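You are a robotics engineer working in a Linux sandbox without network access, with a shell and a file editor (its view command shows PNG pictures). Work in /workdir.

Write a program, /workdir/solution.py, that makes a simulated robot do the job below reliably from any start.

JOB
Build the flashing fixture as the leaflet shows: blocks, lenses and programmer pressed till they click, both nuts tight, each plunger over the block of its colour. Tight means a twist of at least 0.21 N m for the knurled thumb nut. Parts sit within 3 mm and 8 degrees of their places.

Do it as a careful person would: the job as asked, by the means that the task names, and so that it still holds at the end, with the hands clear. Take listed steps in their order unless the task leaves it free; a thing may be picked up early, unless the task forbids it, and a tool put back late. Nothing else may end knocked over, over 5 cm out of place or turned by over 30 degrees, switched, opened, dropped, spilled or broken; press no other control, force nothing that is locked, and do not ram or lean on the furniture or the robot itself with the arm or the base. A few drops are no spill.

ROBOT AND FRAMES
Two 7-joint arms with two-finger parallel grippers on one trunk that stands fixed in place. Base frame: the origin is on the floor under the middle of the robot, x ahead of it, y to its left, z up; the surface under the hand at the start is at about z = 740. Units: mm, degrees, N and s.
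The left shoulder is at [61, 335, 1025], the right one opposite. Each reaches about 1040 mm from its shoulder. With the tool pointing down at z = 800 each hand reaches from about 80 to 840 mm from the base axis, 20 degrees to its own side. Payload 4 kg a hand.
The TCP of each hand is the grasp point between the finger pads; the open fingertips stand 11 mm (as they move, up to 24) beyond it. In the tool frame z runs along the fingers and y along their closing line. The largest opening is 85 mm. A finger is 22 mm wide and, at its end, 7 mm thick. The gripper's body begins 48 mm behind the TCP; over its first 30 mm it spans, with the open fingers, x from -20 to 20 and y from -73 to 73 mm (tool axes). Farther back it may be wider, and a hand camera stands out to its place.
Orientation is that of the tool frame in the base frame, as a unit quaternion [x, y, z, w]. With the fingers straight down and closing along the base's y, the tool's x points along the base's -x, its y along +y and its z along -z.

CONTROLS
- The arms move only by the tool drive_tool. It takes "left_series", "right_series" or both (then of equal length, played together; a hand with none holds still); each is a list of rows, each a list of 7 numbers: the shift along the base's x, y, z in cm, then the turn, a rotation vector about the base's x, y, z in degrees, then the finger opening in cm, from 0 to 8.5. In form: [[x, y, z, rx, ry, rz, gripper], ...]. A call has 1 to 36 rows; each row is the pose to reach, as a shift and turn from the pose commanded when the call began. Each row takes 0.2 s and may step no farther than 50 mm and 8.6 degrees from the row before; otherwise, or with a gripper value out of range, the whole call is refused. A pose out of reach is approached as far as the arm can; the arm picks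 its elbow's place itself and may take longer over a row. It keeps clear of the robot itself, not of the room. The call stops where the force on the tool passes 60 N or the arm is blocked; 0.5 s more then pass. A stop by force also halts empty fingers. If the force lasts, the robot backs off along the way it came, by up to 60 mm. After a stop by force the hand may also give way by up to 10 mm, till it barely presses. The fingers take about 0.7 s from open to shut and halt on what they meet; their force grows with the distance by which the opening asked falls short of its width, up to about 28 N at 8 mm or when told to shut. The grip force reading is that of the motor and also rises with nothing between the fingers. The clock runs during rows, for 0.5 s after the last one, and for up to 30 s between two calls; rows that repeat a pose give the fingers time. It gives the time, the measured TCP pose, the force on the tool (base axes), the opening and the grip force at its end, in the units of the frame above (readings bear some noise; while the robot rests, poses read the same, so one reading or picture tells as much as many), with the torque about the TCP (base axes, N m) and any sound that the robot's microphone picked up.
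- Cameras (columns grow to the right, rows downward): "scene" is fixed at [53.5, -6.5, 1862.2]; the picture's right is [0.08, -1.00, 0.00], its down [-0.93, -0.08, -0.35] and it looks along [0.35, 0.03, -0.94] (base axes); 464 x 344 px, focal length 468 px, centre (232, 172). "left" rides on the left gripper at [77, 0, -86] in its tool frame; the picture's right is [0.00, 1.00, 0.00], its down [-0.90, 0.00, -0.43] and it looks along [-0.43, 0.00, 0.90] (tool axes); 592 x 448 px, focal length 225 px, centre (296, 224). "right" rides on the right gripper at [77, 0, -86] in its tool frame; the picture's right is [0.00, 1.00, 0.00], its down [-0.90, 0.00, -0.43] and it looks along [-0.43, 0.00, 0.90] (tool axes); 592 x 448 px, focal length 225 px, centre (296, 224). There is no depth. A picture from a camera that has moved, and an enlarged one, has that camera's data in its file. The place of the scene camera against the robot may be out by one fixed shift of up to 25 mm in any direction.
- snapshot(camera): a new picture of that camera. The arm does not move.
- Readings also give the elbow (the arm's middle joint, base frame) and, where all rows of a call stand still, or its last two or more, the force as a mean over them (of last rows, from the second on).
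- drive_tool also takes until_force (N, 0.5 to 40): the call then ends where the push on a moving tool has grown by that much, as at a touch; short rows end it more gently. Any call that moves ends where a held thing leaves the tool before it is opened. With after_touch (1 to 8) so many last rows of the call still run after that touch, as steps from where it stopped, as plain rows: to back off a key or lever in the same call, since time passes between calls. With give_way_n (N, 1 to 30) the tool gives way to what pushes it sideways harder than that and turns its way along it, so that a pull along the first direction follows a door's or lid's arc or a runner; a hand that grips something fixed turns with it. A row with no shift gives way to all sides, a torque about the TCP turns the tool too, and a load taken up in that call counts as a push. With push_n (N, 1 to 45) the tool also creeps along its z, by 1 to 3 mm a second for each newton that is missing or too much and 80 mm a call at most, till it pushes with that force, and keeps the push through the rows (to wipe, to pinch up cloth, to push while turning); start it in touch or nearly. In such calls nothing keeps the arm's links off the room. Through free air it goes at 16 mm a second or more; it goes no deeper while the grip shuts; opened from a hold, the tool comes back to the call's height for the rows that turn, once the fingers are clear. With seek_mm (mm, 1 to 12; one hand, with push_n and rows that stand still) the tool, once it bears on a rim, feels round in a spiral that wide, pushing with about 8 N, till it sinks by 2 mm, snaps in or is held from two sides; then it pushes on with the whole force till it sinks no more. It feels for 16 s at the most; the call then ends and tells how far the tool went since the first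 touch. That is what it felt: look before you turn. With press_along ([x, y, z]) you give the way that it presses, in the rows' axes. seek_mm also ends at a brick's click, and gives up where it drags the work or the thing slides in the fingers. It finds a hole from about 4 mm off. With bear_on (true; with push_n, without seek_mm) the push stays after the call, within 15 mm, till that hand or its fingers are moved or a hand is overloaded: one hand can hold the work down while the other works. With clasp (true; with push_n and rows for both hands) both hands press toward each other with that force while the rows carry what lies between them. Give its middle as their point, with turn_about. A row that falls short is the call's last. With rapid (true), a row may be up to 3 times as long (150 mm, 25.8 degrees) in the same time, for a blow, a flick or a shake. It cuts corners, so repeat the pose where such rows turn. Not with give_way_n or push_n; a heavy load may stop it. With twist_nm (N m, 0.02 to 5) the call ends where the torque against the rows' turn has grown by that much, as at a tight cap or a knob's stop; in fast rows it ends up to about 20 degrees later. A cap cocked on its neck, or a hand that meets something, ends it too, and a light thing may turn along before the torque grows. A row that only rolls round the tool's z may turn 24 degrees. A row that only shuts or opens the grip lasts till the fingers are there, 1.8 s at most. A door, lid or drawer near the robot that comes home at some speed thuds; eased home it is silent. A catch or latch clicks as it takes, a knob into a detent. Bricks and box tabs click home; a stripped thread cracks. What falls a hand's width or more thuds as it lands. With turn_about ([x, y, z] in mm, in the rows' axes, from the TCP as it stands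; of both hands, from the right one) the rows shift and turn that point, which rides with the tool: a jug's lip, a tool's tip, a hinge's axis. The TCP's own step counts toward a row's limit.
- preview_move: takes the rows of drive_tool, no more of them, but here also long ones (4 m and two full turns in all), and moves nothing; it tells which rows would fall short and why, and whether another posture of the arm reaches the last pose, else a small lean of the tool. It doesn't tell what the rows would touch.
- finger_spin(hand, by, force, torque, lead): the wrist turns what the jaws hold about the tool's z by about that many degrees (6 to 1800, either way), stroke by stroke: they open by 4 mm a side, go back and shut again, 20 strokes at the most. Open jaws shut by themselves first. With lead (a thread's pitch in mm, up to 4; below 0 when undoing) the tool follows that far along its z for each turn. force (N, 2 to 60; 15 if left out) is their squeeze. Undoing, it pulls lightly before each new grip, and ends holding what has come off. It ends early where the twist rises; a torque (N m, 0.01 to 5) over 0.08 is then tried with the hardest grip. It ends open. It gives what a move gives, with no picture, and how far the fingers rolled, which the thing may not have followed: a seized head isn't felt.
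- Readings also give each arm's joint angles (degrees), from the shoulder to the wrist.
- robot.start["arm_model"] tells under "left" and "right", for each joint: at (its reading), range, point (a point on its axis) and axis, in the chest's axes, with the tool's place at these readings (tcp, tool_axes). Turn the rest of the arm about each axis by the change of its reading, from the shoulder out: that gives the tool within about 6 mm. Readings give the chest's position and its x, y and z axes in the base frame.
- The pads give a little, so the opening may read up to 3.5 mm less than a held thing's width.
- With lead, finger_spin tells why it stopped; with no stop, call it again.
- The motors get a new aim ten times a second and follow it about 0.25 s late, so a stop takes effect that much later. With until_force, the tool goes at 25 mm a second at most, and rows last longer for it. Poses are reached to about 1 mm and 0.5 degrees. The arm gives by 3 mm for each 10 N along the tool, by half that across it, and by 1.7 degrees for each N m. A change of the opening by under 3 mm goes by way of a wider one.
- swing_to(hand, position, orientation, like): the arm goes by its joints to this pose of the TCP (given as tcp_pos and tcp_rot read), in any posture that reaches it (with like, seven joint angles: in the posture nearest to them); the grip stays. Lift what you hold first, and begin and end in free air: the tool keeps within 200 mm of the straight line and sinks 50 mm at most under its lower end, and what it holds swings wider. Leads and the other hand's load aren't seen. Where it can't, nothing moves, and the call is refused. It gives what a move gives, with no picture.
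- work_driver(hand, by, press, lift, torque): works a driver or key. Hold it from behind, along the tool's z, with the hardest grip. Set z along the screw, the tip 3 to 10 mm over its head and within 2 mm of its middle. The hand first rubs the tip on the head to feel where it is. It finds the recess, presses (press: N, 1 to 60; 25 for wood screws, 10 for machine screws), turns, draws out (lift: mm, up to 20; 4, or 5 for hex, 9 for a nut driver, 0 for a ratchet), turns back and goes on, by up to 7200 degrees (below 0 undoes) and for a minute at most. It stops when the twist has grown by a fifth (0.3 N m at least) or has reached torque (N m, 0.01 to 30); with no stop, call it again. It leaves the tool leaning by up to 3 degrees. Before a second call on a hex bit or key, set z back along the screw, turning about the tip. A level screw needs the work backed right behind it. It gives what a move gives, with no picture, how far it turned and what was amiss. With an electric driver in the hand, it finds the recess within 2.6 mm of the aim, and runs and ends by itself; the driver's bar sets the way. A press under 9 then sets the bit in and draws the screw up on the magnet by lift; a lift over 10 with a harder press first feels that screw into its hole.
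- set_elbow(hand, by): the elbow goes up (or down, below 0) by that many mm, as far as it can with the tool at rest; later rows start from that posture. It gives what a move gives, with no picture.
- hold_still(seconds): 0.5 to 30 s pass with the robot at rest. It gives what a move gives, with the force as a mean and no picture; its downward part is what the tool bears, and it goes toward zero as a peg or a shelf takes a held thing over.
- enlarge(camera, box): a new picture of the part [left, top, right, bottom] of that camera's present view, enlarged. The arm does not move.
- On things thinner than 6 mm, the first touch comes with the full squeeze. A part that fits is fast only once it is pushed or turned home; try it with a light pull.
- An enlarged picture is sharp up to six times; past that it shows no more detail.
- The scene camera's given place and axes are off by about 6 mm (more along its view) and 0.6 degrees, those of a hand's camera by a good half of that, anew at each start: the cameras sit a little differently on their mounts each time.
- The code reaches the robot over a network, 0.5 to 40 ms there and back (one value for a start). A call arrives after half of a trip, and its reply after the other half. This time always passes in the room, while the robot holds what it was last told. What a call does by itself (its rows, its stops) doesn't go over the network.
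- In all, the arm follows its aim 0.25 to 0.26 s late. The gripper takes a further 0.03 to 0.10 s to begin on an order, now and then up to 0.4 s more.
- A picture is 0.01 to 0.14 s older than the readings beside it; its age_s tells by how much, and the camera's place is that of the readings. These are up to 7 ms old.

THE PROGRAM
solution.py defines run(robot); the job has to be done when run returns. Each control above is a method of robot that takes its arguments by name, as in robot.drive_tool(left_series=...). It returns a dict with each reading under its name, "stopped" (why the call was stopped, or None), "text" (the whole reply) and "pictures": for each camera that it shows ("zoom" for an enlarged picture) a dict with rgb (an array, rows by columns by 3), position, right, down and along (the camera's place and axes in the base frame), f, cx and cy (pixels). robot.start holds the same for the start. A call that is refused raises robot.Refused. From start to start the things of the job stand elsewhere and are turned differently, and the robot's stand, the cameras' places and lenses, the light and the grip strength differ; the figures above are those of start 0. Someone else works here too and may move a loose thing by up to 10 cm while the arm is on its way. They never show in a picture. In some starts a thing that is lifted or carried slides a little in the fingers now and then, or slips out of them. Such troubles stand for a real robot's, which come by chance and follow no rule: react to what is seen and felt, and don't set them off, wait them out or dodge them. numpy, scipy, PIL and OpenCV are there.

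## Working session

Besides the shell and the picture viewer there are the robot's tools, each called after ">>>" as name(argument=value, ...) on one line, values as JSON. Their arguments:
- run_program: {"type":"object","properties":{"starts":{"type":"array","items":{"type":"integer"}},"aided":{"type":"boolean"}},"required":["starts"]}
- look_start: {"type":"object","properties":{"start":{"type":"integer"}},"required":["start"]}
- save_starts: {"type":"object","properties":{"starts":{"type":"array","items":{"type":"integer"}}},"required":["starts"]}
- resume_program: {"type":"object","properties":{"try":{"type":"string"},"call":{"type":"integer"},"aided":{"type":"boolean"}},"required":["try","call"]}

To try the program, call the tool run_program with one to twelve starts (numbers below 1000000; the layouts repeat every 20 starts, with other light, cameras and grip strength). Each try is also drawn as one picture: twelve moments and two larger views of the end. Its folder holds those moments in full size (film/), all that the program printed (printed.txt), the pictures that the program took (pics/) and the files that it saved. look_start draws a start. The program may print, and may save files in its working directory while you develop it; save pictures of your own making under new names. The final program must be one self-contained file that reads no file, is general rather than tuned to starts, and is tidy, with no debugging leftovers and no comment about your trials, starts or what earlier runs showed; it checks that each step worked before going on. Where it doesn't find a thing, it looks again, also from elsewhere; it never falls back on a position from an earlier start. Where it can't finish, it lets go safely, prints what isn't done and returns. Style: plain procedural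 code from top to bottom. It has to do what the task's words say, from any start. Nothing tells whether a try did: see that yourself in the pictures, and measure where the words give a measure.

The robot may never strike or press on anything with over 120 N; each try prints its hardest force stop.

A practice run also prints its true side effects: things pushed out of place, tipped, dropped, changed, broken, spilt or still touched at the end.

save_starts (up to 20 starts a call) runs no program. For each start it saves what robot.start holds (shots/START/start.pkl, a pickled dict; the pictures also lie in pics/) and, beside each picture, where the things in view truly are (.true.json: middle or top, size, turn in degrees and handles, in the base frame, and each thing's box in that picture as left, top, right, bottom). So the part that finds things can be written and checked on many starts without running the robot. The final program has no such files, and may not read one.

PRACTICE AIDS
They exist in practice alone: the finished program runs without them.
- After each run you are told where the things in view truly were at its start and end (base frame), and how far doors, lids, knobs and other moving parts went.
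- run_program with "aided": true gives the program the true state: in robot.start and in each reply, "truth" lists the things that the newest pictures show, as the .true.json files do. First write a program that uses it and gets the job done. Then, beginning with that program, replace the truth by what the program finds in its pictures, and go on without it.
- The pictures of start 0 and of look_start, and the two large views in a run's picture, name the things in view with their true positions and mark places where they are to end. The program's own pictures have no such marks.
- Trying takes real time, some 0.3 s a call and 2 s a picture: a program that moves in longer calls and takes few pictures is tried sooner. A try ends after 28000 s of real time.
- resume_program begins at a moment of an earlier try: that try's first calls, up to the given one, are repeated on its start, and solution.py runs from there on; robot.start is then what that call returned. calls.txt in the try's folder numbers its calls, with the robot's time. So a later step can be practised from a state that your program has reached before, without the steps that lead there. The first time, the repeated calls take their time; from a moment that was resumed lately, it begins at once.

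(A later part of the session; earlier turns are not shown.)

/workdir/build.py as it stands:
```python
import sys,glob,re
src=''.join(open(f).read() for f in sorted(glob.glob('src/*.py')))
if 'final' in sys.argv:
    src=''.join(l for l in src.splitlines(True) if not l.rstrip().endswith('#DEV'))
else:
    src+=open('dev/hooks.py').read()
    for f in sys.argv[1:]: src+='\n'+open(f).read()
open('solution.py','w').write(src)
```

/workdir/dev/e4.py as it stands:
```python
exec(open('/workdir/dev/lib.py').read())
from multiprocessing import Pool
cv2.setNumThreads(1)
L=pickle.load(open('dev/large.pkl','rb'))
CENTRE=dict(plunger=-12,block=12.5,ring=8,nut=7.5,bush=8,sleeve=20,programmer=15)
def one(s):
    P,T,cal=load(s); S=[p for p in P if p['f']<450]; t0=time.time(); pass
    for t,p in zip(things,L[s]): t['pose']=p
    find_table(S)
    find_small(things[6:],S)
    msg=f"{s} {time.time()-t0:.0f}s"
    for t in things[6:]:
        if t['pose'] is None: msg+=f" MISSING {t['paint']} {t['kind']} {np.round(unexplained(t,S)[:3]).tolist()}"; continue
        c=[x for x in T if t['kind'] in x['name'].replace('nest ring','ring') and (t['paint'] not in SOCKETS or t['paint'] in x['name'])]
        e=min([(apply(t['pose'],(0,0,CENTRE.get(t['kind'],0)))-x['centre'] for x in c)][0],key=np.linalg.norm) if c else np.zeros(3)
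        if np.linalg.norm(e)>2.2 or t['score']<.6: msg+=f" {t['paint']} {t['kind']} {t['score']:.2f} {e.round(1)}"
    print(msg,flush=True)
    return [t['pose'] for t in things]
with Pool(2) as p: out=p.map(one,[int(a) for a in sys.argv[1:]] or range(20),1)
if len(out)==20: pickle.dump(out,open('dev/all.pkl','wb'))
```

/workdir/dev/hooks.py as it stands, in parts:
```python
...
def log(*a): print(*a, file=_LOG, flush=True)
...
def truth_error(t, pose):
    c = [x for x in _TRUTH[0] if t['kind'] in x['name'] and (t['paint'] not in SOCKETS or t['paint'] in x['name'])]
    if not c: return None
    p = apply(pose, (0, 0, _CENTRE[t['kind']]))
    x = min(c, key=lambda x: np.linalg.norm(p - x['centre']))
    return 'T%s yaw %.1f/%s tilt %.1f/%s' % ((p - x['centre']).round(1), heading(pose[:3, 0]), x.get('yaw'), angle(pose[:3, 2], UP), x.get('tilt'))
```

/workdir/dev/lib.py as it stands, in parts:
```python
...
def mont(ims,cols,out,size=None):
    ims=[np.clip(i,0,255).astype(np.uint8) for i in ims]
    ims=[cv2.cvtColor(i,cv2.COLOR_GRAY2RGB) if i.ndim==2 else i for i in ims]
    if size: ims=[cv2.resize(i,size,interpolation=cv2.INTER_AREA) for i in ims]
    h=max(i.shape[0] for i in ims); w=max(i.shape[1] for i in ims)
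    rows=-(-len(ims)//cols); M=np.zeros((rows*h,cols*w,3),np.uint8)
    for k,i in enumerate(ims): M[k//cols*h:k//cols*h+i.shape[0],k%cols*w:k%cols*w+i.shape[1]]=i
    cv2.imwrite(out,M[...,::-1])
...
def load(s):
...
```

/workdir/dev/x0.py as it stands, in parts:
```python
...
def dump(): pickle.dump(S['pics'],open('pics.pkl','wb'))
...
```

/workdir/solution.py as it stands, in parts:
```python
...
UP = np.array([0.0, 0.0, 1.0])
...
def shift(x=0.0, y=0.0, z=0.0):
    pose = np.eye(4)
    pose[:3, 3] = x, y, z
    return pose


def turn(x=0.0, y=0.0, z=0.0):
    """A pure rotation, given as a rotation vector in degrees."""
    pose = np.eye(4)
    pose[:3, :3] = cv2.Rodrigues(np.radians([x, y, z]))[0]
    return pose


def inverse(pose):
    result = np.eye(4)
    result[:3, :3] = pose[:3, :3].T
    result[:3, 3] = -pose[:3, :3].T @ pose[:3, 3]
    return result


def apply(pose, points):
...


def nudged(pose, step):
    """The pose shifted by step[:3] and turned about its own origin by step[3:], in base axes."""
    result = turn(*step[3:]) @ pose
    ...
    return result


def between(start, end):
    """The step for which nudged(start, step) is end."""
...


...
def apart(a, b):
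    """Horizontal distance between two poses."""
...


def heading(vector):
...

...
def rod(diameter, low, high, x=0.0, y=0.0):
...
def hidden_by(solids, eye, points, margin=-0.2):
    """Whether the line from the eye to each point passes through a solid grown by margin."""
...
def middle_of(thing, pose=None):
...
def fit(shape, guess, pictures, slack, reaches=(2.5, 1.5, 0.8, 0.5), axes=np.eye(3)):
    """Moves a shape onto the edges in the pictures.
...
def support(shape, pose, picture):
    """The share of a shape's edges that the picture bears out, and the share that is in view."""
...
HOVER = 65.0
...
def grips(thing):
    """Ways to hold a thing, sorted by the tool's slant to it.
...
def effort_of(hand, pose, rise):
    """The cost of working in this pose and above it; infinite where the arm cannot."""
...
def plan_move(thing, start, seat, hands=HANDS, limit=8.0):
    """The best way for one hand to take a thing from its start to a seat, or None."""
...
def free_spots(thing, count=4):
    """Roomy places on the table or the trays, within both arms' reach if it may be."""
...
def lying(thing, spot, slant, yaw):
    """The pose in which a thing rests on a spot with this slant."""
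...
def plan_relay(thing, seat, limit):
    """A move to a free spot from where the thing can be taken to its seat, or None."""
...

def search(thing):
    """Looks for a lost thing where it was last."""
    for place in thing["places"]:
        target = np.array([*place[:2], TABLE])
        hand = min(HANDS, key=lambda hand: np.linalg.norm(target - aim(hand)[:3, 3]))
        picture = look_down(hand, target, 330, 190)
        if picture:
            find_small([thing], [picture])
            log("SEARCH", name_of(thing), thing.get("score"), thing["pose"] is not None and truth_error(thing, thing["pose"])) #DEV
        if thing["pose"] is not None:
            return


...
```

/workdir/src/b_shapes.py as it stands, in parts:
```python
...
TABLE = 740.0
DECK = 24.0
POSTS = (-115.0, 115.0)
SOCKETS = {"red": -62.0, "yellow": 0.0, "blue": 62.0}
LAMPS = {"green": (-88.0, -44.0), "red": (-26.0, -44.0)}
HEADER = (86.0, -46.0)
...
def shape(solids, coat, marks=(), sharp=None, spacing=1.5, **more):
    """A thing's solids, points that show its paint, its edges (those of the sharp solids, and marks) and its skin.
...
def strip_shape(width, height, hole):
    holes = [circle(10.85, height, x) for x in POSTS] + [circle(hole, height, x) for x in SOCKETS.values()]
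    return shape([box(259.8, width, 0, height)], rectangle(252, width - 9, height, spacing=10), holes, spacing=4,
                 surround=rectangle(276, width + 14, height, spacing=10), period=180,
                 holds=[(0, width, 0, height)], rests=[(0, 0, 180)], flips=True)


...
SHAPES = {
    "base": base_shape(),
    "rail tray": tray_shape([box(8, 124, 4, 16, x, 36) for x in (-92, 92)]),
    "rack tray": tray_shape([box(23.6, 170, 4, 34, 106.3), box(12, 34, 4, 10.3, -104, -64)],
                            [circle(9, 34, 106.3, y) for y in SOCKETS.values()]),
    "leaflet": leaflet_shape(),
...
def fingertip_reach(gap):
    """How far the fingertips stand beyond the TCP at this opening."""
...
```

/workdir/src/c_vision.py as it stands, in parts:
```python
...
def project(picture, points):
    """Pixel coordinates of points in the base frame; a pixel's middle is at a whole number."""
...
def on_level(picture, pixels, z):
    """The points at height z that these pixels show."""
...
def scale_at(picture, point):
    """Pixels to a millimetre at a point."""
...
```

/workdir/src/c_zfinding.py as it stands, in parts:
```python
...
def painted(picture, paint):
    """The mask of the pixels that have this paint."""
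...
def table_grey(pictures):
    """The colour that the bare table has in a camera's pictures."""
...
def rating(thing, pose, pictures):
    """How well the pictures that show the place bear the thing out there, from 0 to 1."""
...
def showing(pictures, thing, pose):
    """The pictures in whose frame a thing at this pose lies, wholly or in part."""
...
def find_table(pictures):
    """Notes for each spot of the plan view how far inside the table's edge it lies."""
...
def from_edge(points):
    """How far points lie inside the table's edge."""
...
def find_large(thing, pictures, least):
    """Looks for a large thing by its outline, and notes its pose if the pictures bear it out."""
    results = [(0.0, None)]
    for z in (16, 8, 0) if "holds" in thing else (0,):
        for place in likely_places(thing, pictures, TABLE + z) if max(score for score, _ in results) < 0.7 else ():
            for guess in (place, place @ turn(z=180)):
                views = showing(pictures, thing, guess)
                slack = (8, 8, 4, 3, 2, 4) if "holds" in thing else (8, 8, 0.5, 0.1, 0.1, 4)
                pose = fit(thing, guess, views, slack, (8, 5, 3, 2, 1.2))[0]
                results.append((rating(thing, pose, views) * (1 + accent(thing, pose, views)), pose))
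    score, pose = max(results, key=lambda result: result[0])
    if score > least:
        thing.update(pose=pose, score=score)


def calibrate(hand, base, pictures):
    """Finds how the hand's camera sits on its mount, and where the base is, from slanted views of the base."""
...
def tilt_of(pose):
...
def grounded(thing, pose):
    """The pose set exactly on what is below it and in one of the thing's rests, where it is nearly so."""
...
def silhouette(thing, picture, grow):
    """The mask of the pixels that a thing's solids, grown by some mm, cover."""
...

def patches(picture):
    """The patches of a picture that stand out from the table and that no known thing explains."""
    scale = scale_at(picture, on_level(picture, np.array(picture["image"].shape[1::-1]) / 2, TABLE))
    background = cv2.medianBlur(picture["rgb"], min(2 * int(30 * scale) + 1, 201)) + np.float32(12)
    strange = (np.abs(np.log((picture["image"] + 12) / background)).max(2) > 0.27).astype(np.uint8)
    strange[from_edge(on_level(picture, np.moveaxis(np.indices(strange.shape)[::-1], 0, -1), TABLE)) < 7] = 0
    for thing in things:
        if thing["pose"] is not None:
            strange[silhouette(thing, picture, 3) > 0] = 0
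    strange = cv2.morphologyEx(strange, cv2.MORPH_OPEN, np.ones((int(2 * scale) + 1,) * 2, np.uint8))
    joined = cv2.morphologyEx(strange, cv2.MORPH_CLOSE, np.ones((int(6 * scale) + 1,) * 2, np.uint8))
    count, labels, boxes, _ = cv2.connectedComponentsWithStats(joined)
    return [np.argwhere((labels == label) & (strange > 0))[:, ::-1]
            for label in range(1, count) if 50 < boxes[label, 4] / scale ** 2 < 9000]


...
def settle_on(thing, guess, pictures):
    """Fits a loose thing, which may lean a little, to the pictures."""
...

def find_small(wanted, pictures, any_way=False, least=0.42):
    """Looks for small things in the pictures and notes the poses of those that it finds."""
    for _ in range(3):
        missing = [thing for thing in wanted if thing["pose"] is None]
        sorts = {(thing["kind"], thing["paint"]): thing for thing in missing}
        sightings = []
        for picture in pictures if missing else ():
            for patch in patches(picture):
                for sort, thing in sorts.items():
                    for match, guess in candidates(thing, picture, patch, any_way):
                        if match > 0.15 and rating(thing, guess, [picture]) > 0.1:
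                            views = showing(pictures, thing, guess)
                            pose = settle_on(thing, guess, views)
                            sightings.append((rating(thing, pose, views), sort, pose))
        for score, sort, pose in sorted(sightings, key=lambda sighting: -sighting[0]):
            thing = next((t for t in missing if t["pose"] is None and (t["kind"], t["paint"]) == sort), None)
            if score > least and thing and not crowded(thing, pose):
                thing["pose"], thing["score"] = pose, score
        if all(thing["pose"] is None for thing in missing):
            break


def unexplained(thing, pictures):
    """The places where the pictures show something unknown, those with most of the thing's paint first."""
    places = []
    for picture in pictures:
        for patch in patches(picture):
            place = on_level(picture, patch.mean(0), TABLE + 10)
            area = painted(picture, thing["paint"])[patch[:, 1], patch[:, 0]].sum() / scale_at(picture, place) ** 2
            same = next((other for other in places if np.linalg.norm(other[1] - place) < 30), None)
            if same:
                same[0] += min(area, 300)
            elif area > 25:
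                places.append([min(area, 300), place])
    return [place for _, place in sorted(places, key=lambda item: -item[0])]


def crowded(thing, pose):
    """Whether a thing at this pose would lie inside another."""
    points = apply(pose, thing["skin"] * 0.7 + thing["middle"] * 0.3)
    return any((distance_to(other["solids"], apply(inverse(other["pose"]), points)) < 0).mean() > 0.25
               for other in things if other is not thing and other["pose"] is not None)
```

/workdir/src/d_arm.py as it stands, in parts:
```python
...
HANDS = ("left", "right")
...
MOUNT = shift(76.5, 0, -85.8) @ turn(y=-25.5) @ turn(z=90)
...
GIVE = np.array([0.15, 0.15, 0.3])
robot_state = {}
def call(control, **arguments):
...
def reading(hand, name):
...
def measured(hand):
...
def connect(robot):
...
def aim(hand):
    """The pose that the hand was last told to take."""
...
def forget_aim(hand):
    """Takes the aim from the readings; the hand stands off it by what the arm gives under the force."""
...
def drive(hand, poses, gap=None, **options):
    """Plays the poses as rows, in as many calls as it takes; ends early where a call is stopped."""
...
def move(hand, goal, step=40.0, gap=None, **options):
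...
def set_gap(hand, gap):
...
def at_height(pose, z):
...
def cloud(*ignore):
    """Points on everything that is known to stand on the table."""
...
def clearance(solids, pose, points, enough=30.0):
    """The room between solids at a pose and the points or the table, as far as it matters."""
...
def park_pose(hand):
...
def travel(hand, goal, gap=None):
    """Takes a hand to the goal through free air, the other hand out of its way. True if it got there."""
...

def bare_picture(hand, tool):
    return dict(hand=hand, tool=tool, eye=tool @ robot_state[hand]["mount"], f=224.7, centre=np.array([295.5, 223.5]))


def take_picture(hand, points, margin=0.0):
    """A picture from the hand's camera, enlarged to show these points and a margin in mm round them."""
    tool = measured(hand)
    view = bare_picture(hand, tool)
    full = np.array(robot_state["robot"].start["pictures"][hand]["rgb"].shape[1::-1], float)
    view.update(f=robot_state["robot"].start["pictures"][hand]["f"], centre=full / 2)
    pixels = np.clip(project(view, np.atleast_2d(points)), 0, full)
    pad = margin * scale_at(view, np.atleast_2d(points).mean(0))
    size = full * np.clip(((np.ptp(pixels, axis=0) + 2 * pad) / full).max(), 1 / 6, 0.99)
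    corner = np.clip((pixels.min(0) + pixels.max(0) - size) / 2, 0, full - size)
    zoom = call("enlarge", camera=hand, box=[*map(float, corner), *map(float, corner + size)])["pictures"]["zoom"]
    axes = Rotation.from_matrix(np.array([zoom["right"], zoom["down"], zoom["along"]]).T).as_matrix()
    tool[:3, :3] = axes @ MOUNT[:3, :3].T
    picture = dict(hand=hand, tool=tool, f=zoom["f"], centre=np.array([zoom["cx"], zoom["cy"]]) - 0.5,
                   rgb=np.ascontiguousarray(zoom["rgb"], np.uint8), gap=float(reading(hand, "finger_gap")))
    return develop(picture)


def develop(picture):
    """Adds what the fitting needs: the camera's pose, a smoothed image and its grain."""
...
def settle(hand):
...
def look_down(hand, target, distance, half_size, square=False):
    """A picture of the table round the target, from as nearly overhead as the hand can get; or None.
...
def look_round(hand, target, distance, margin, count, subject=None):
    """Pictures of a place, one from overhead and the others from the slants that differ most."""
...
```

```bash
cd /workdir; sed -i 's/rests=\[(0, 0, 180)\], flips=True)/rests=[(0, 0, 180)])/' src/b_shapes.py
python3 - <<'E'
def sub(path, pairs):
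    s=open(path).read()
    for a,b in pairs:
        assert s.count(a)==1,(path,a,s.count(a))
        s=s.replace(a,b)
    open(path,'w').write(s)
sub('src/c_zfinding.py',[
('''def patches(picture):
    """The patches of a picture that stand out from the table and that no known thing explains."""
''','''def patches(picture, paint=None):
    """The patches of a picture that stand out from the table and that no known thing explains.

    What has the given paint also counts where it lies on a large thing of another colour.
    """
'''),
('''            strange[silhouette(thing, picture, 3) > 0] = 0
''','''            on_top = painted(picture, paint) if paint not in (None, thing["paint"]) and "surround" in thing else 0
            strange[silhouette(thing, picture, 3) > on_top] = 0
'''),
('''def find_small(wanted, pictures, any_way=False, least=0.42):''','''def find_small(wanted, pictures, any_way=False, paint=None):'''),
('''            for patch in patches(picture):
                for sort''','''            for patch in patches(picture, paint):
                for sort'''),
('''score > least and thing and''','''score > 0.42 and thing and'''),
('''                thing["pose"], thing["score"] = pose, score
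''','''                thing.update(pose=pose, score=score, sure=score > 0.6 and tilt_of(pose) < 0.5)
'''),
('''        for patch in patches(picture):
            place''','''        for patch in patches(picture, thing["paint"]):
            place'''),
('''        thing.update(pose=pose, score=score)
''','''        thing.update(pose=pose, score=score, sure=score > 0.6 and tilt_of(pose) < 0.5)
'''),
('''                pose = fit(thing, guess, views, slack, (8, 5, 3, 2, 1.2))[0]
''','''                pose = fit(thing, guess, views, slack, (8, 5, 3, 2, 1.2))[0]
                pose = settle_on(thing, pose, views) if "holds" in thing else pose
'''),
])
sub('src/d_arm.py',[('''def bare_picture(hand, tool):
    return dict(hand=hand, tool=tool, eye=tool @ robot_state[hand]["mount"], f=224.7, centre=np.array([295.5, 223.5]))


''',''),
('''    tool = measured(hand)
    view = bare_picture(hand, tool)
    full = np.array(robot_state["robot"].start["pictures"][hand]["rgb"].shape[1::-1], float)
    view.update(f=robot_state["robot"].start["pictures"][hand]["f"], centre=full / 2)
''','''    tool, camera = measured(hand), robot_state["robot"].start["pictures"][hand]
    full = np.array(camera["rgb"].shape[1::-1], float)
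    view = dict(eye=tool @ robot_state[hand]["mount"], f=camera["f"], centre=full / 2)
''')])
E
cat > src/e_search.py <<'E'


# ---------------------------------------------------------------- looking for things

def thing_of(kind):
    return next(thing for thing in things if thing["kind"] == kind)


def name_of(thing):
    return f"{thing['paint']} {thing['kind']}" if thing["kind"] in ("block", "lens", "plunger") else thing["kind"]


def loose_parts():
    """The parts that are neither fitted nor in a hand."""
    return [thing for thing in things if "holds" in thing and not thing["fitted"]
            and all(robot_state[hand]["held"] is not thing for hand in HANDS)]


def hands_for(place):
    """The hands, the one that reaches a place more easily first; a busy one last."""
    return sorted(HANDS, key=lambda hand: abs(np.linalg.norm(place[:2] - robot_state[hand]["shoulder"][:2]) - 480)
                  + np.linalg.norm(place - aim(hand)[:3, 3]) / 4 + 500 * bool(robot_state[hand]["held"]))


def lose(thing, places):
    """Notes that a thing is no longer where it was, and where to look for it first."""
    log("LOSE", name_of(thing), np.round(places), truth_error(thing, shift(*places[0]))) #DEV
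    thing.update(pose=None, fitted=False, sure=False, places=list(places))


def overview(offset=0):
    """Pictures of the whole table from high up."""
    pictures = []
    for hand, side in zip(HANDS, (1, -1)):
        for x, y in ((360, 450), (360, 150), (620, 150), (620, 450), (860, 450), (860, 150)):
            pictures.append(look_down(hand, np.array([x - offset, side * (y + offset), TABLE]), 440, 250, square=True))
    return [picture for picture in pictures if picture]


def update_from(pictures):
    """Gives up the loose parts that the pictures don't show in their places, and looks in them for all lost ones."""
    for thing in loose_parts():
        if thing["pose"] is not None and max(support(thing, thing["pose"], picture)[1] for picture in pictures) > 0.85:
            views = showing(pictures, thing, thing["pose"])
            if rating(thing, settle_on(thing, thing["pose"], views), views) < 0.25:
                lose(thing, [middle_of(thing)])
    lost = [thing for thing in loose_parts() if thing["pose"] is None]
    for thing in lost:
        if "surround" in thing:
            find_large(thing, pictures, 0.45)
    for any_way in (False, True):
        find_small([thing for thing in lost if "surround" not in thing], pictures, any_way)
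    for thing in lost:
        thing["sure"] = False


def inspect(thing, place):
    """Looks closely at a place, from two sides, for a thing that may lie there any way up. True if it does."""
    pictures = []
    for hand in hands_for(place):
        if len(pictures) < 2:
            pictures += look_round(hand, place, 190 + thing["radius"], 40 + thing["radius"], 2, thing)
    if not pictures:
        return thing["pose"] is not None
    thing["pose"] = None
    if "surround" in thing:
        find_large(thing, pictures, 0.45)
    else:
        find_small([thing], pictures, True, thing["paint"])
    log("INSPECT", name_of(thing), len(pictures), thing["pose"] is not None and (thing["score"], tilt_of(thing["pose"]), truth_error(thing, thing["pose"]))) #DEV
    return thing["pose"] is not None


def search(thing, pictures=()):
    """Makes sure of where a thing is: where it seems to be, then round its last places, then all over the table."""
    places = thing["places"] if thing["pose"] is None else [middle_of(thing)]
    for place in [None] + places + [None]:
        spots = [middle_of(thing)] if thing["pose"] is not None else []
        if not spots and place is not None:
            target = np.array([*place[:2], TABLE])
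            views = (look_down(hand, target, 350, 150 + 1.3 * thing["radius"]) for hand in hands_for(target))
            pictures = [next(filter(None, views), None)]
        spots = spots
E
python3 - <<'E'
s=open('/workdir/src/e_search.py').read()
s=s[:s.index('def search(')]+'''def spot(thing, pictures):
    """Inspects the likeliest places that the pictures show for a thing. True if it is at one of them."""
    if thing["pose"] is None and pictures:
        update_from(pictures)
    if thing["pose"] is not None and inspect(thing, middle_of(thing)):
        return True
    return any(inspect(thing, place) for place in unexplained(thing, pictures)[:3])


def look_about(place, half_size):
    """A picture of the table round a place, by whichever hand gets there, in a list."""
    for hand in hands_for(place):
        picture = look_down(hand, np.array([*place[:2], TABLE]), 350, half_size)
        if picture:
            return [picture]
    return []


def search(thing, pictures=()):
    """Makes sure of a thing's pose: it looks where the thing seems to be, round its last places, then everywhere."""
    places = thing["places"] if thing["pose"] is None else [middle_of(thing)]
    thing["sure"] = (spot(thing, pictures)
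                     or any(spot(thing, look_about(place, 160 + thing["radius"])) for place in places)
                     or spot(thing, overview(40)))
    thing["places"] = []
    log("SEARCH", name_of(thing), thing["sure"]) #DEV


def survey():
    """Finds all things on the table and calibrates the hand cameras on the base. True if the parts are all there."""
    for hand in HANDS:
        move(hand, at_height(aim(hand), TABLE + 350))
    large = [thing_of(kind) for kind in ("base", "plate", "bar", "rack tray", "rail tray", "leaflet")]
    base, pictures = large[0], []
    for offset in (0, 70):
        pictures += overview(offset)
        for hand in HANDS:
            robot_state[hand]["grey"] = table_grey([picture for picture in pictures if picture["hand"] == hand])
        for thing in large:
            find_large(thing, pictures, 0.15 if thing["kind"] == "leaflet" else 0.4)
        log("LARGE", [round(thing.get("score", 0), 2) for thing in large]) #DEV
        if all(thing["pose"] is not None for thing in large):
            break
    if base["pose"] is None:
        return False
    for hand in HANDS[::-1]:
        calibrate(hand, base, look_round(hand, apply(base["pose"], DECK * UP), 270, 100, 4, base))
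        log("CAL", hand, between(MOUNT, robot_state[hand]["mount"]), truth_error(base, base["pose"])) #DEV
    for picture in pictures:
        develop(picture)
    for thing in large[1:]:
        if thing["pose"] is not None:
            pose = fit(thing, thing["pose"], showing(pictures, thing, thing["pose"]), (4, 4, 0.5, 0.1, 0.1, 2))[0]
            thing["pose"] = grounded(thing, pose) if "holds" in thing else pose
    find_table(pictures)
    find_small([thing for thing in loose_parts() if "surround" not in thing], pictures)
    log("SMALL", [(name_of(thing), round(thing.get("score", 0), 2)) for thing in loose_parts() if not thing["sure"]]) #DEV
    for thing in loose_parts():
        if thing["pose"] is None:
            search(thing, pictures)
    return all(thing["pose"] is not None for thing in loose_parts())
'''
open('/workdir/src/e_search.py','w').write(s)
E
cat > src/f_work.py <<'E'


# ---------------------------------------------------------------- taking parts

def nearest_twin(thing, pose, like):
    """The twin of a pose that is turned most like another."""
    if pose[:3, 2] @ like[:3, 2] < 0 and thing.get("flips"):
        pose = pose @ shift(z=2 * thing["middle"][2]) @ turn(x=180)
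    yaw = heading(pose[:3, :3].T @ like[:3, 0] + np.cross(pose[:3, :3].T @ like[:3, 1], UP))
    return pose @ turn(z=thing["period"] * round(yaw / thing["period"]) if thing["period"] else yaw)


def look_at(hand, thing, pose, margin):
    settle(hand)
    return take_picture(hand, apply(pose, thing["skin"]), margin)


def height_over(hand, pose):
    return measured(hand)[2, 3] - pose[2, 3]


def lower(hand, goal, force, step=5.0):
    """Moves the hand down to the goal till it feels a push. Gives how far above the goal it stays."""
    samples = robot_state[hand]["samples"]
    if "row's line" in str(move(hand, goal, step, until_force=force)["stopped"]):
        robot_state[hand].update(aim=at_height(goal, measured(hand)[2, 3]), samples=min(samples, 1))
    return height_over(hand, goal)


def rise(hand, height):
    move(hand, shift(z=height) @ aim(hand), 20)


def gripping(hand, width):
    return -4 < reading(hand, "finger_gap") - width < 2.5


def give_up_held(hand):
    """Notes that the hand's thing has fallen, somewhere between where it was taken and here."""
    arm = robot_state[hand]
    here = apply(measured(hand) @ arm["grip"], arm["held"]["middle"])
    lose(arm["held"], [here, (arm["taken"] + here) / 2, arm["taken"]][:1 + 2 * (np.linalg.norm(here - arm["taken"]) > 130)])
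    arm.update(held=None, grip=None)
    set_gap(hand, arm["width"] + 7)
    rise(hand, max(0, TABLE + 150 - aim(hand)[2, 3]))


def holding(hand):
    """Whether the fingers still have their thing."""
    if robot_state[hand]["held"] and not gripping(hand, robot_state[hand]["width"]):
        give_up_held(hand)
    return bool(robot_state[hand]["held"])


def pose_below(hand, thing):
    """Where a new picture shows a thing to be that the hand is about to take; None if it is gone."""
    was = thing["pose"]
    picture = look_at(hand, thing, was, 25)
    poses = [grounded(thing, fit(thing, guess, [picture], (4, 4, 0.2, 0.3, 0.3, 10), (2.5, 1.5, 1.0, 0.6))[0])
             for guess in (was, slide(thing, was, picture, 12)[1])]
    pose = max(poses, key=lambda pose: rating(thing, pose, [picture]))
    log("PICK", name_of(thing), between(was, pose), rating(thing, pose, [picture]), truth_error(thing, pose)) #DEV
    return pose if rating(thing, pose, [picture]) > 0.42 else None


def grasp(hand, thing, start, plan):
    """Shuts the fingers on a thing and sees how it lies between them. True if it lies as it should."""
    set_gap(hand, 0)
    if not gripping(hand, plan["width"]):
        return False
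    picture = look_at(hand, thing, start, 9)
    tool = picture["tool"]
    grip = nudged(plan["grip"], between(plan["grip"], inverse(tool) @ start) * (1, 0, 1, 0, 1, 0))
    pose = fit(thing, tool @ grip, [picture], (2, 2, 0.1, 0.1, 0.1, 0.1), (2.5, 1.5, 0.8, 0.5, 0.4))[0]
    borne = support(thing, pose, picture)[0]
    log("GRIP", name_of(thing), between(grip, inverse(tool) @ pose), borne) #DEV
    if borne < 0.42 or apart(pose, tool @ grip) > 3:
        return False
    robot_state[hand].update(held=thing, grip=inverse(tool) @ pose, width=plan["width"], borne=borne, taken=middle_of(thing))
    return True


def take(thing, plan):
    """Grasps a thing as planned and lifts it. True if it is in the hand."""
    hand, failed = plan["hand"], robot_state[plan["hand"]]["failed"]
    goal = plan["start"] @ inverse(plan["grip"])
    if not travel(hand, shift(z=HOVER) @ goal, plan["gap"]):
        failed.append(goal)
        return False
    was, pose = middle_of(thing), pose_below(hand, thing)
    if pose is None:
        failed.append(goal)
        lose(thing, [was])
        return False
    thing["pose"] = pose
    start = nearest_twin(thing, pose, plan["start"])
    if np.linalg.norm(middle_of(thing) - was) > 4 or np.abs(between(plan["start"], start)[3:]).max() > 8:
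        return False
    if lower(hand, start @ inverse(plan["grip"]), 6) < 3 and grasp(hand, thing, start, plan):
        points = cloud(thing)
        thing["pose"] = None
        rise(hand, next((z for z in np.arange(HOVER, 130, 15) if clearance(thing["solids"], shift(z=z) @ start, points) > 5), HOVER))
        return holding(hand)
    failed.append(goal)
    set_gap(hand, plan["gap"])
    rise(hand, HOVER)
    lose(thing, [was])
    return False


def look_in_hand(hand):
    """Checks how the thing lies in the hand, and follows it where it has slid."""
    arm = robot_state[hand]
    thing, grip = arm["held"], arm["grip"]
    picture = look_at(hand, thing, measured(hand) @ grip, 12)
    tool = picture["tool"]
    pose = fit(thing, tool @ grip, [picture], (0.02, 0.5, 3, 0.1, 0.1, 0.1), (1.5, 0.8, 0.5, 0.4), tool[:3, :3])[0]
    borne = support(thing, pose, picture)[0]
    log("HAND", name_of(thing), between(grip, inverse(tool) @ pose)[:3], borne, truth_error(thing, tool @ grip)) #DEV
    if np.linalg.norm(between(tool @ grip, pose)[:3]) < 1.0 and borne > 0.8 * arm["borne"]:
        return
    results = []
    for guess in (shift(x, 0, z) @ grip for x in (0, -4, 4) for z in range(-9, 10, 3)):
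        pose = fit(thing, tool @ guess, [picture], (1, 0.5, 3, 0.1, 2, 0.1), (2.5, 1.5, 0.8, 0.5, 0.4), tool[:3, :3])[0]
        change = between(grip, inverse(tool) @ pose)
        results.append((support(thing, pose, picture)[0] - np.square(change[[0, 2, 4]] / (16, 50, 30)).sum(), change))
    score, change = max(results, key=lambda result: result[0])
    log("SLID", change, score, truth_error(thing, tool @ nudged(grip, change))) #DEV
    if score > max(borne - 0.05, 0.35):
        arm.update(grip=nudged(grip, change), borne=score)


def let_go(hand):
    """Opens the fingers a little, unloaded, and draws the hand up."""
    arm = robot_state[hand]
    arm["held"]["pose"] = measured(hand) @ arm["grip"]
    arm.update(held=None, grip=None)
    drive(hand, [at_height(aim(hand), measured(hand)[2, 3])] * 3, arm["width"] + 7)
    rise(hand, HOVER)


def set_down(hand, pose):
    """Carries the held thing to a free place and leaves it there in this pose."""
    arm = robot_state[hand]
    thing = arm["held"]
    there = travel(hand, shift(z=30) @ pose @ inverse(arm["grip"]))
    if holding(hand) and there:
        look_in_hand(hand)
        goal = pose @ inverse(arm["grip"])
        if lower(hand, shift(z=7) @ goal, 5) < 2:
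            lower(hand, shift(z=-5) @ goal, 3, 1.0)
        if holding(hand) and height_over(hand, goal) < 8:
            let_go(hand)
            thing.update(pose=pose, sure=False)


def put_back(hand, start):
    """Sets the held thing down as it lay when it was taken: on a free spot, or else in its old place."""
    thing, slant = robot_state[hand]["held"], shift(*-start[:3, 3]) @ start
    for pose in [lying(thing, spot, slant, 0) for spot in free_spots(thing)] + [start]:
        goal = pose @ inverse(robot_state[hand]["grip"])
        if effort_of(hand, goal, 30) < np.inf or pose is start:
            set_down(hand, pose)
        if not robot_state[hand]["held"]:
            return


# ---------------------------------------------------------------- fitting parts

TIGHT = 0.35


def seats():
    """The places of the parts in the leaflet's order.

    Each lies on a host; a part goes depth mm into it, and may slide the last slide mm by itself.
    """
    table = [("block", colour, "base", (x, 0, DECK), 6, 0, "click") for colour, x in SOCKETS.items()]
    table += [("programmer", "orange", "base", (*HEADER, DECK + 0.8), 6.5, 0, "click")]
    table += [("lens", colour, "base", (*LAMPS[colour], DECK + 3), 10, 0, "click") for colour in ("red", "green")]
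    table += [("bush", "brass", "base", (x, 0, DECK), 92, 21, "slide") for x in POSTS]
    table += [("plate", "orange", "base", (0, 0, DECK + 16), 76, 0, "slide")]
    table += [("ring", "white", "plate", (x, 0, 1.3), 6.7, 0, "slide") for x in SOCKETS.values()]
    table += [("sleeve", "dark", "base", (x, 0, DECK + 24), 68, 9, "slide") for x in POSTS]
    table += [("bar", "bright", "base", (0, 0, DECK + 64), 28, 0, "slide")]
    table += [("nut", "white", "base", (x, 0, DECK + 74), 18, 0, "screw") for x in POSTS]
    table += [("plunger", colour, "bar", (x, 0, 10), 38, 15, "slide") for colour, x in SOCKETS.items()]
    return [dict(kind=kind, paint=paint, host=thing_of(host), place=shift(*place), depth=depth, slide=slide, way=way)
            for kind, paint, host, place, depth, slide, way in table]


def move_base(pose):
    """Gives the base a new pose; what is fitted goes along with it."""
    base = thing_of("base")
    for thing in things:
        if thing["fitted"]:
            thing["pose"] = pose @ inverse(base["pose"]) @ thing["pose"]
    base["pose"] = pose


def find_base():
    """Finds the base again after it has been moved."""
    base = thing_of("base")
    found = dict(base, pose=None)
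    was, base["pose"] = base["pose"], None
    find_large(found, look_about(was[:3, 3], 280), 0.35)
    base["pose"] = was
    log("BASE", found["pose"] is not None and between(was, found["pose"])) #DEV
    if found["pose"] is not None:
        move_base(nearest_twin(dict(period=180), found["pose"], was))


def look_at_seat(hand, seat):
    """Measures anew where the base and the seat's host stand. False if the base is not where it was."""
    base, host = thing_of("base"), seat["host"]
    picture = take_picture(hand, seat["pose"][:3, 3] + np.outer((0, seat["depth"]), UP), 70 if host is base and seat["place"][0, 3] else 125)
    pose = fit(base, base["pose"], [picture], (1.5, 1.5, 0.1, 0.03, 0.03, 0.5), (4, 2.5, 1.5, 0.8, 0.5))[0]
    log("HOST", between(base["pose"], pose)[[0, 1, 5]], support(base, pose, picture), truth_error(base, pose)) #DEV
    if support(base, pose, picture)[0] < 0.35:
        return False
    move_base(pose)
    if host is not base:
        pose = fit(host, host["pose"], [picture], (0.4, 0.4, 0.1, 0.03, 0.03, 0.2), (1.0, 0.7, 0.5))[0]
        log("HOST2", between(host["pose"], pose)[[0, 1, 5]], support(host, pose, picture), truth_error(host, pose)) #DEV
        if support(host, pose, picture)[0] > 0.45 and apart(pose, host["pose"]) < 1.2:
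            host["pose"] = pose
    seat["pose"] = host["pose"] @ seat["place"]
    return True


def clear_height(hand, pose, lowest):
    """The least height above a pose at which no post hides the held thing from the camera."""
    arm, base = robot_state[hand], thing_of("base")
    for height in np.arange(lowest, lowest + 100, 15):
        local = inverse(base["pose"]) @ shift(z=height) @ pose
        eye = (local @ inverse(arm["grip"]) @ arm["mount"])[:3, 3]
        posts = [rod(16, 0, 120, x) for x in POSTS if abs(x - local[0, 3]) > 20 and arm["held"]["radius"] < 60]
        if not posts or not hidden_by(posts, eye, apply(local, arm["held"]["skin"])).any():
            break
    return height


def feel_for_hole(hand, goal, force):
    """Feels round for the hole with a part that is caught on its rim. Gives the goal below where the hand ends."""
    reply = drive(hand, [aim(hand)] * 2, push_n=force, seek_mm=3, press_along=[0, 0, -1])
    forget_aim(hand)
    log("SEEK", between(goal, measured(hand)), reading(hand, "force"), reply["stopped"]) #DEV
    return shift(*(measured(hand)[:2, 3] - goal[:2, 3])) @ goal


def slide_in(hand, goal, depth, lowest, enough):
    """Feeds a part in gently, down to the lowest height above its seat. True if it gets low enough."""
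    last = np.inf
    for _ in range(6):
        entry = max(depth - 8, lowest)
        if height_over(hand, goal) < entry + 2 or lower(hand, shift(z=entry) @ goal, 7, 1.0) < 2:
            if entry > lowest or height_over(hand, goal) > enough:
                lower(hand, shift(z=lowest) @ goal, 8, 2.5)
        above = height_over(hand, goal)
        log("FEED", above, reading(hand, "force")) #DEV
        if above < enough or not gripping(hand, robot_state[hand]["width"]):
            break
        if last - above < 1:
            goal = feel_for_hole(hand, goal, 5)
        else:
            goal = shift(*GIVE * (1, 1, 0) * reading(hand, "force")) @ goal
        last = above
    return height_over(hand, goal) < enough


def clicked():
    return "snap" in robot_state["heard"]


def press_in(hand, goal, depth):
    """Presses a part down till it clicks. True if it is at least in its socket."""
    for force in (12, 12, 16):
        lower(hand, shift(z=-2 - force / 3.3) @ at_height(goal, min(goal[2, 3], aim(hand)[2, 3])), force, 1.0)
        log("PRESS", force, height_over(hand, goal), robot_state["heard"]) #DEV
        if not clicked() and height_over(hand, goal) > depth - 2.5 and gripping(hand, robot_state[hand]["width"]):
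            goal = feel_for_hole(hand, goal, 10)
        if clicked() or not gripping(hand, robot_state[hand]["width"]):
            break
    return clicked() or height_over(hand, goal) < depth - 2.5


def press_on_top(hand, thing):
    """Presses a part that sits in its socket with the shut fingertips, till it clicks."""
    top = apply(thing["pose"], thing["skin"][:, 2].max() * UP)
    goal = shift(*top) @ shift(*-aim(hand)[:3, 3]) @ aim(hand) @ shift(z=-fingertip_reach(0))
    move(hand, shift(z=20) @ goal, 20, gap=0)
    if lower(hand, shift(z=8) @ goal, 5) < 2:
        for force in (15, 28):
            if not clicked():
                lower(hand, shift(z=-14) @ goal, force, 1.0)
    log("TOP", height_over(hand, goal), robot_state["heard"]) #DEV
    rise(hand, HOVER)


def spin_tight(hand, goal):
    """Spins a nut that sits on its thread down till it is tight. True if it is."""
    for _ in range(7):
        reply = call("finger_spin", hand=hand, by=1800, lead=1.25, torque=TIGHT)
        forget_aim(hand)
        robot_state[hand]["gap"] = float(reading(hand, "finger_gap"))
        log("SPIN", between(goal, measured(hand)), reply.get("fingers rolled"), reply["stopped"], reply.get("heard")) #DEV
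        if reply["stopped"]:
            return "twist" in reply["stopped"]
        move(hand, shift(z=2) @ goal, 5)
    return False


def height_in_seat(hand, thing, seat):
    """How far above its seat a new picture shows a part to be, and its pose there; None and None if it isn't there."""
    picture = look_at(hand, thing, seat["pose"], 15 + seat["slide"])
    poses = [fit(thing, shift(z=z) @ seat["pose"], [picture], (0.4, 0.4, 1.5, 0.3, 0.3, 1))[0]
             for z in np.arange(0, min(seat["depth"] + 3, 30), 3)]
    scores = [rating(thing, pose, [picture]) for pose in poses]
    pose = poses[np.argmax(np.add(scores, 0.1 * (np.arange(len(poses)) == 0)))]
    log("END", name_of(thing), between(seat["pose"], pose), np.array(scores), truth_error(thing, pose)) #DEV
    return (pose[2, 3] - seat["pose"][2, 3], pose) if max(scores) > 0.3 else (None, None)


def feed_in(plan):
    """Carries the held part to its seat and feeds it in. Gives the tool's pose for the seated part, or None."""
    hand, seat, end = plan["hand"], plan["seat"], plan["end"]
    arm, depth = robot_state[hand], seat["depth"]
    for _ in range(4):
        there = travel(hand, shift(z=clear_height(hand, end, depth + 14)) @ end @ inverse(arm["grip"]))
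        if not holding(hand) or not there:
            return None
        look_in_hand(hand)
        found = look_at_seat(hand, seat)
        if not found:
            rise(hand, max(0, TABLE + 200 - aim(hand)[2, 3]))
            find_base()
            seat["pose"] = seat["host"]["pose"] @ seat["place"]
        end = nearest_twin(arm["held"], seat["pose"], end)
        if not found:
            continue
        goal = end @ inverse(arm["grip"])
        move(hand, at_height(goal, aim(hand)[2, 3]), 10)
        lower(hand, shift(z=depth + 5) @ goal, 6)
        if not holding(hand):
            return None
        log("ENTER", between(shift(z=depth + 5) @ goal, measured(hand))) #DEV
        robot_state["heard"] = ""
        if seat["way"] == "click":
            inside = press_in(hand, goal, depth)
        elif seat["way"] == "screw":
            inside = slide_in(hand, goal, depth, 5, 11.5)
        else:
            inside = slide_in(hand, goal, depth, plan["release"] or -1.5, plan["release"] + min(6, depth - 3))
        log("HOME", inside, between(goal, measured(hand)), reading(hand, "force")) #DEV
        if not holding(hand):
            return None
        if inside:
            return goal
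        move(hand, at_height(aim(hand), goal[2, 3] + depth + 14), 10)
    return None


def set_in(thing, plan):
    """Fits the held part to its seat, lets go, and checks it. True if it is fitted."""
    hand, seat = plan["hand"], plan["seat"]
    goal = feed_in(plan)
    if goal is None:
        robot_state[hand]["failed"].append(plan["end"] @ inverse(plan["grip"]))
        return False
    fast = seat["way"] != "screw" or spin_tight(hand, goal)
    let_go(hand)
    height, pose = height_in_seat(hand, thing, seat)
    if seat["way"] == "click":
        if not clicked() and height is not None and height < seat["depth"] - 1.5:
            thing["pose"] = pose
            press_on_top(hand, thing)
        fitted = clicked()
    else:
        fitted = fast and height is not None and height < 2.5
    if fitted:
        thing.update(pose=seat["pose"] if pose is None else at_height(pose, seat["pose"][2, 3]), fitted=True)
    elif pose is None:
        lose(thing, [seat["pose"][:3, 3]])
    else:
        thing.update(pose=pose, sure=True)
    return fitted


def assemble(seat):
    """Brings a part to its seat. True if it is fitted."""
    for _ in range(12):
        wanted = [thing for thing in loose_parts() if (thing["kind"], thing["paint"]) == (seat["kind"], seat["paint"])]
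        for thing in wanted + loose_parts():
            if not thing["sure"] and (thing["places"] or any(thing is other for other in wanted)):
                search(thing)
        wanted = [thing for thing in wanted if thing["pose"] is not None]
        seat["pose"] = seat["host"]["pose"] @ seat["place"]
        plans = [(plan_move(thing, thing["pose"], seat), thing) for thing in wanted]
        if not any(plan for plan, _ in plans):
            plans = [(plan_relay(thing, seat), thing) for thing in wanted]
        if not any(plan for plan, _ in plans):
            return False
        plan, thing = min((pair for pair in plans if pair[0]), key=lambda pair: pair[0]["cost"])
        log("JOB", name_of(thing), plan["seat"]["way"], plan["hand"], round(plan["cost"], 1), plan["release"], between(turn(), plan["grip"])) #DEV
        if not take(thing, plan):
            continue
        if plan["seat"] is not seat:
            set_down(plan["hand"], plan["end"])
        elif set_in(thing, plan):
            return True
        if holding(plan["hand"]):
            put_back(plan["hand"], plan["start"])
        if holding(plan["hand"]):
            return False
    return False


# ---------------------------------------------------------------- the job

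def run(robot):
    connect(robot)
    to_do = seats()
    if survey():
        dump_state(len(to_do)) #DEV
        while to_do and assemble(to_do[0]):
            to_do.pop(0)
            dump_state(len(to_do)) #DEV
    for hand in HANDS:
        travel(hand, park_pose(hand))
    print("Not done: " + ", ".join(map(name_of, to_do)) if to_do else "The fixture is built.")
E
cat >> dev/hooks.py <<'E'
def dump_state(n):
    log('DONE', 20 - n, 'call', _N[0], 'clock', robot_state['reading'].get('clock'))
    keep = ('pose', 'fitted', 'sure', 'places', 'score')
    S = dict(call=_N[0], left=n, things=[{k: t[k] for k in keep if k in t} for t in things],
             arms={h: {k: v for k, v in robot_state[h].items() if k not in ('held', 'grip')} for h in HANDS},
             table=np.packbits(robot_state['table'] > 0))
    _pickle.dump(S, open(f'state{20 - n}.pkl', 'wb'))
E
export OMP_NUM_THREADS=1 OPENBLAS_NUM_THREADS=1; python3 build.py; python3 -m pyflakes solution.py 2>&1 | head; python3 -c "
import solution as s; print(len(s.KIT), [ (k,len(s.grips(dict(s.SHAPES[k])))) for k in s.SHAPES if 'holds' in s.SHAPES[k]])"; rm -f log.txt; cp dev/all.pkl dev/all_old.pkl; timeout 500 python3 dev/e4.py 4 5 9 10 17 18 | cut -c1-420
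```

```text
python3.13: No module named pyflakes
24 [('block', 21), ('lens', 21), ('programmer', 42), ('bush', 21), ('plate', 17), ('ring', 21), ('sleeve', 21), ('bar', 17), ('nut', 21), ('plunger', 35)]
4 25s blue plunger 0.62 [ 1.3 -1.3  1.6]
5 25s MISSING orange programmer [[360.0, -257.0, 750.0], [778.0, 286.0, 750.0], [697.0, 30.0, 750.0]] red plunger 0.60 [-0.1  1.2  0.6] yellow plunger 0.53 [1.2 1.6 0.5] blue plunger 0.61 [-1.2  1.5 -1.3] white nut 0.58 [-1.3  0.4  0.6]
10 24s orange programmer 0.52 [0. 0. 0.] red plunger 0.58 [-1.1  3.1 -4.4] yellow plunger 0.59 [0.4 1.6 0.5]
9 27s MISSING orange programmer [[283.0, -270.0, 750.0], [721.0, 86.0, 750.0], [949.0, 21.0, 750.0]]
18 23s red plunger 0.50 [ 1.6  1.2 -1.3] yellow plunger 0.50 [-0.3 -0.1  0.2] blue plunger 0.52 [ 0.7 -0.6 -3.3]
17 24s red plunger 0.57 [-0.6  0.5  0.5] MISSING blue plunger [[482.0, -39.0, 750.0], [915.0, 107.0, 750.0], [561.0, -384.0, 750.0]]
```

```bash
cd /workdir; python3 - <<'E'
s=open('src/c_zfinding.py').read()
a=s.index('def unexplained('); b=s.index('def crowded(')
s=s[:a]+'''def unexplained(thing, pictures):
    """The places where the pictures show something unknown with the thing's paint, the likeliest first."""
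    places = []
    for paint, weight in ((None, 10), (thing["paint"], 1)):
        for picture in pictures:
            for patch in patches(picture, paint):
                place = on_level(picture, patch.mean(0), TABLE + 10)
                area = painted(picture, thing["paint"])[patch[:, 1], patch[:, 0]].sum() / scale_at(picture, place) ** 2
                same = next((other for other in places if np.linalg.norm(other[1] - place) < 30), None)
                if same:
                    same[0] += weight * min(area, 300)
                elif area > 25:
                    places.append([weight * min(area, 300), place])
    return [place for _, place in sorted(places, key=lambda item: -item[0])]


'''+s[b:]
open('src/c_zfinding.py','w').write(s)
E
export OMP_NUM_THREADS=1 OPENBLAS_NUM_THREADS=1; python3 build.py; timeout 500 python3 dev/e4.py 17 | cut -c1-420
```

```text
17 22s red plunger 0.57 [-0.6  0.5  0.5] MISSING blue plunger [[571.0, -317.0, 750.0], [482.0, -39.0, 750.0], [915.0, 107.0, 750.0]]
```

```bash
cd /workdir; export OMP_NUM_THREADS=1 OPENBLAS_NUM_THREADS=1; python3 - <<'E'
exec(open('/workdir/dev/lib.py').read())
A=pickle.load(open('dev/all.pkl','rb'))
P,T,cal=load(17); S=[p for p in P if p['f']<450]
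for t,p in zip(things,A[17]): t['pose']=p
find_table(S)
c=np.array([557,-390,757.])
t=[t for t in things if t['kind']=='plunger' and t['paint']=='blue'][0]
print([(x['kind'],x['paint'],middle_of(x).round()) for x in things if x['pose'] is not None and np.linalg.norm(middle_of(x)-c)<110], from_edge(c[None,None]))
ims=[]
for p in S:
    if (abs(project(p,c)-(296,224))<(270,200)).all():
        im=p['rgb'].copy()
        for pa in patches(p): im[pa[:,1],pa[:,0],1]=255
        im[painted(p,'blue')>0,0]=255
        ims.append(cv2.resize(cv2.getRectSubPix(im,(160,160),tuple(map(float,project(p,c)))),None,fx=2,fy=2))
mont(ims,4,'a.png')
E
```

```text
[('ring', 'white', array([ 479., -357.,  752.]))] [[313.03]]
```

View /workdir/a.png

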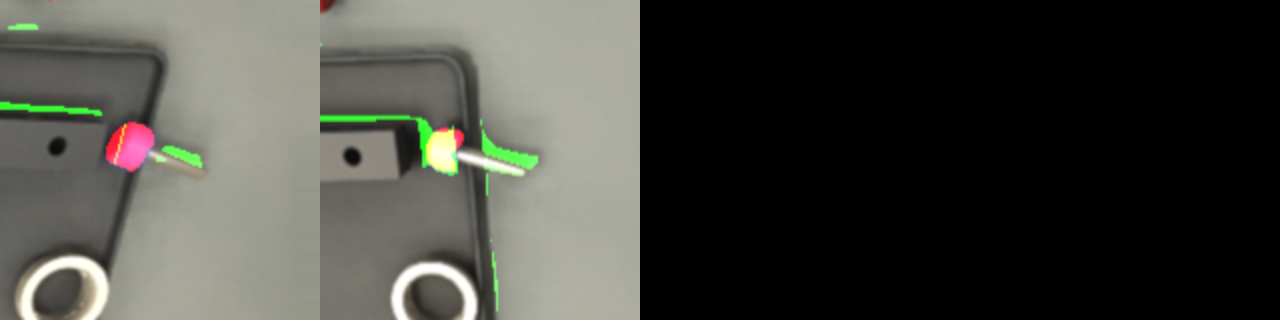

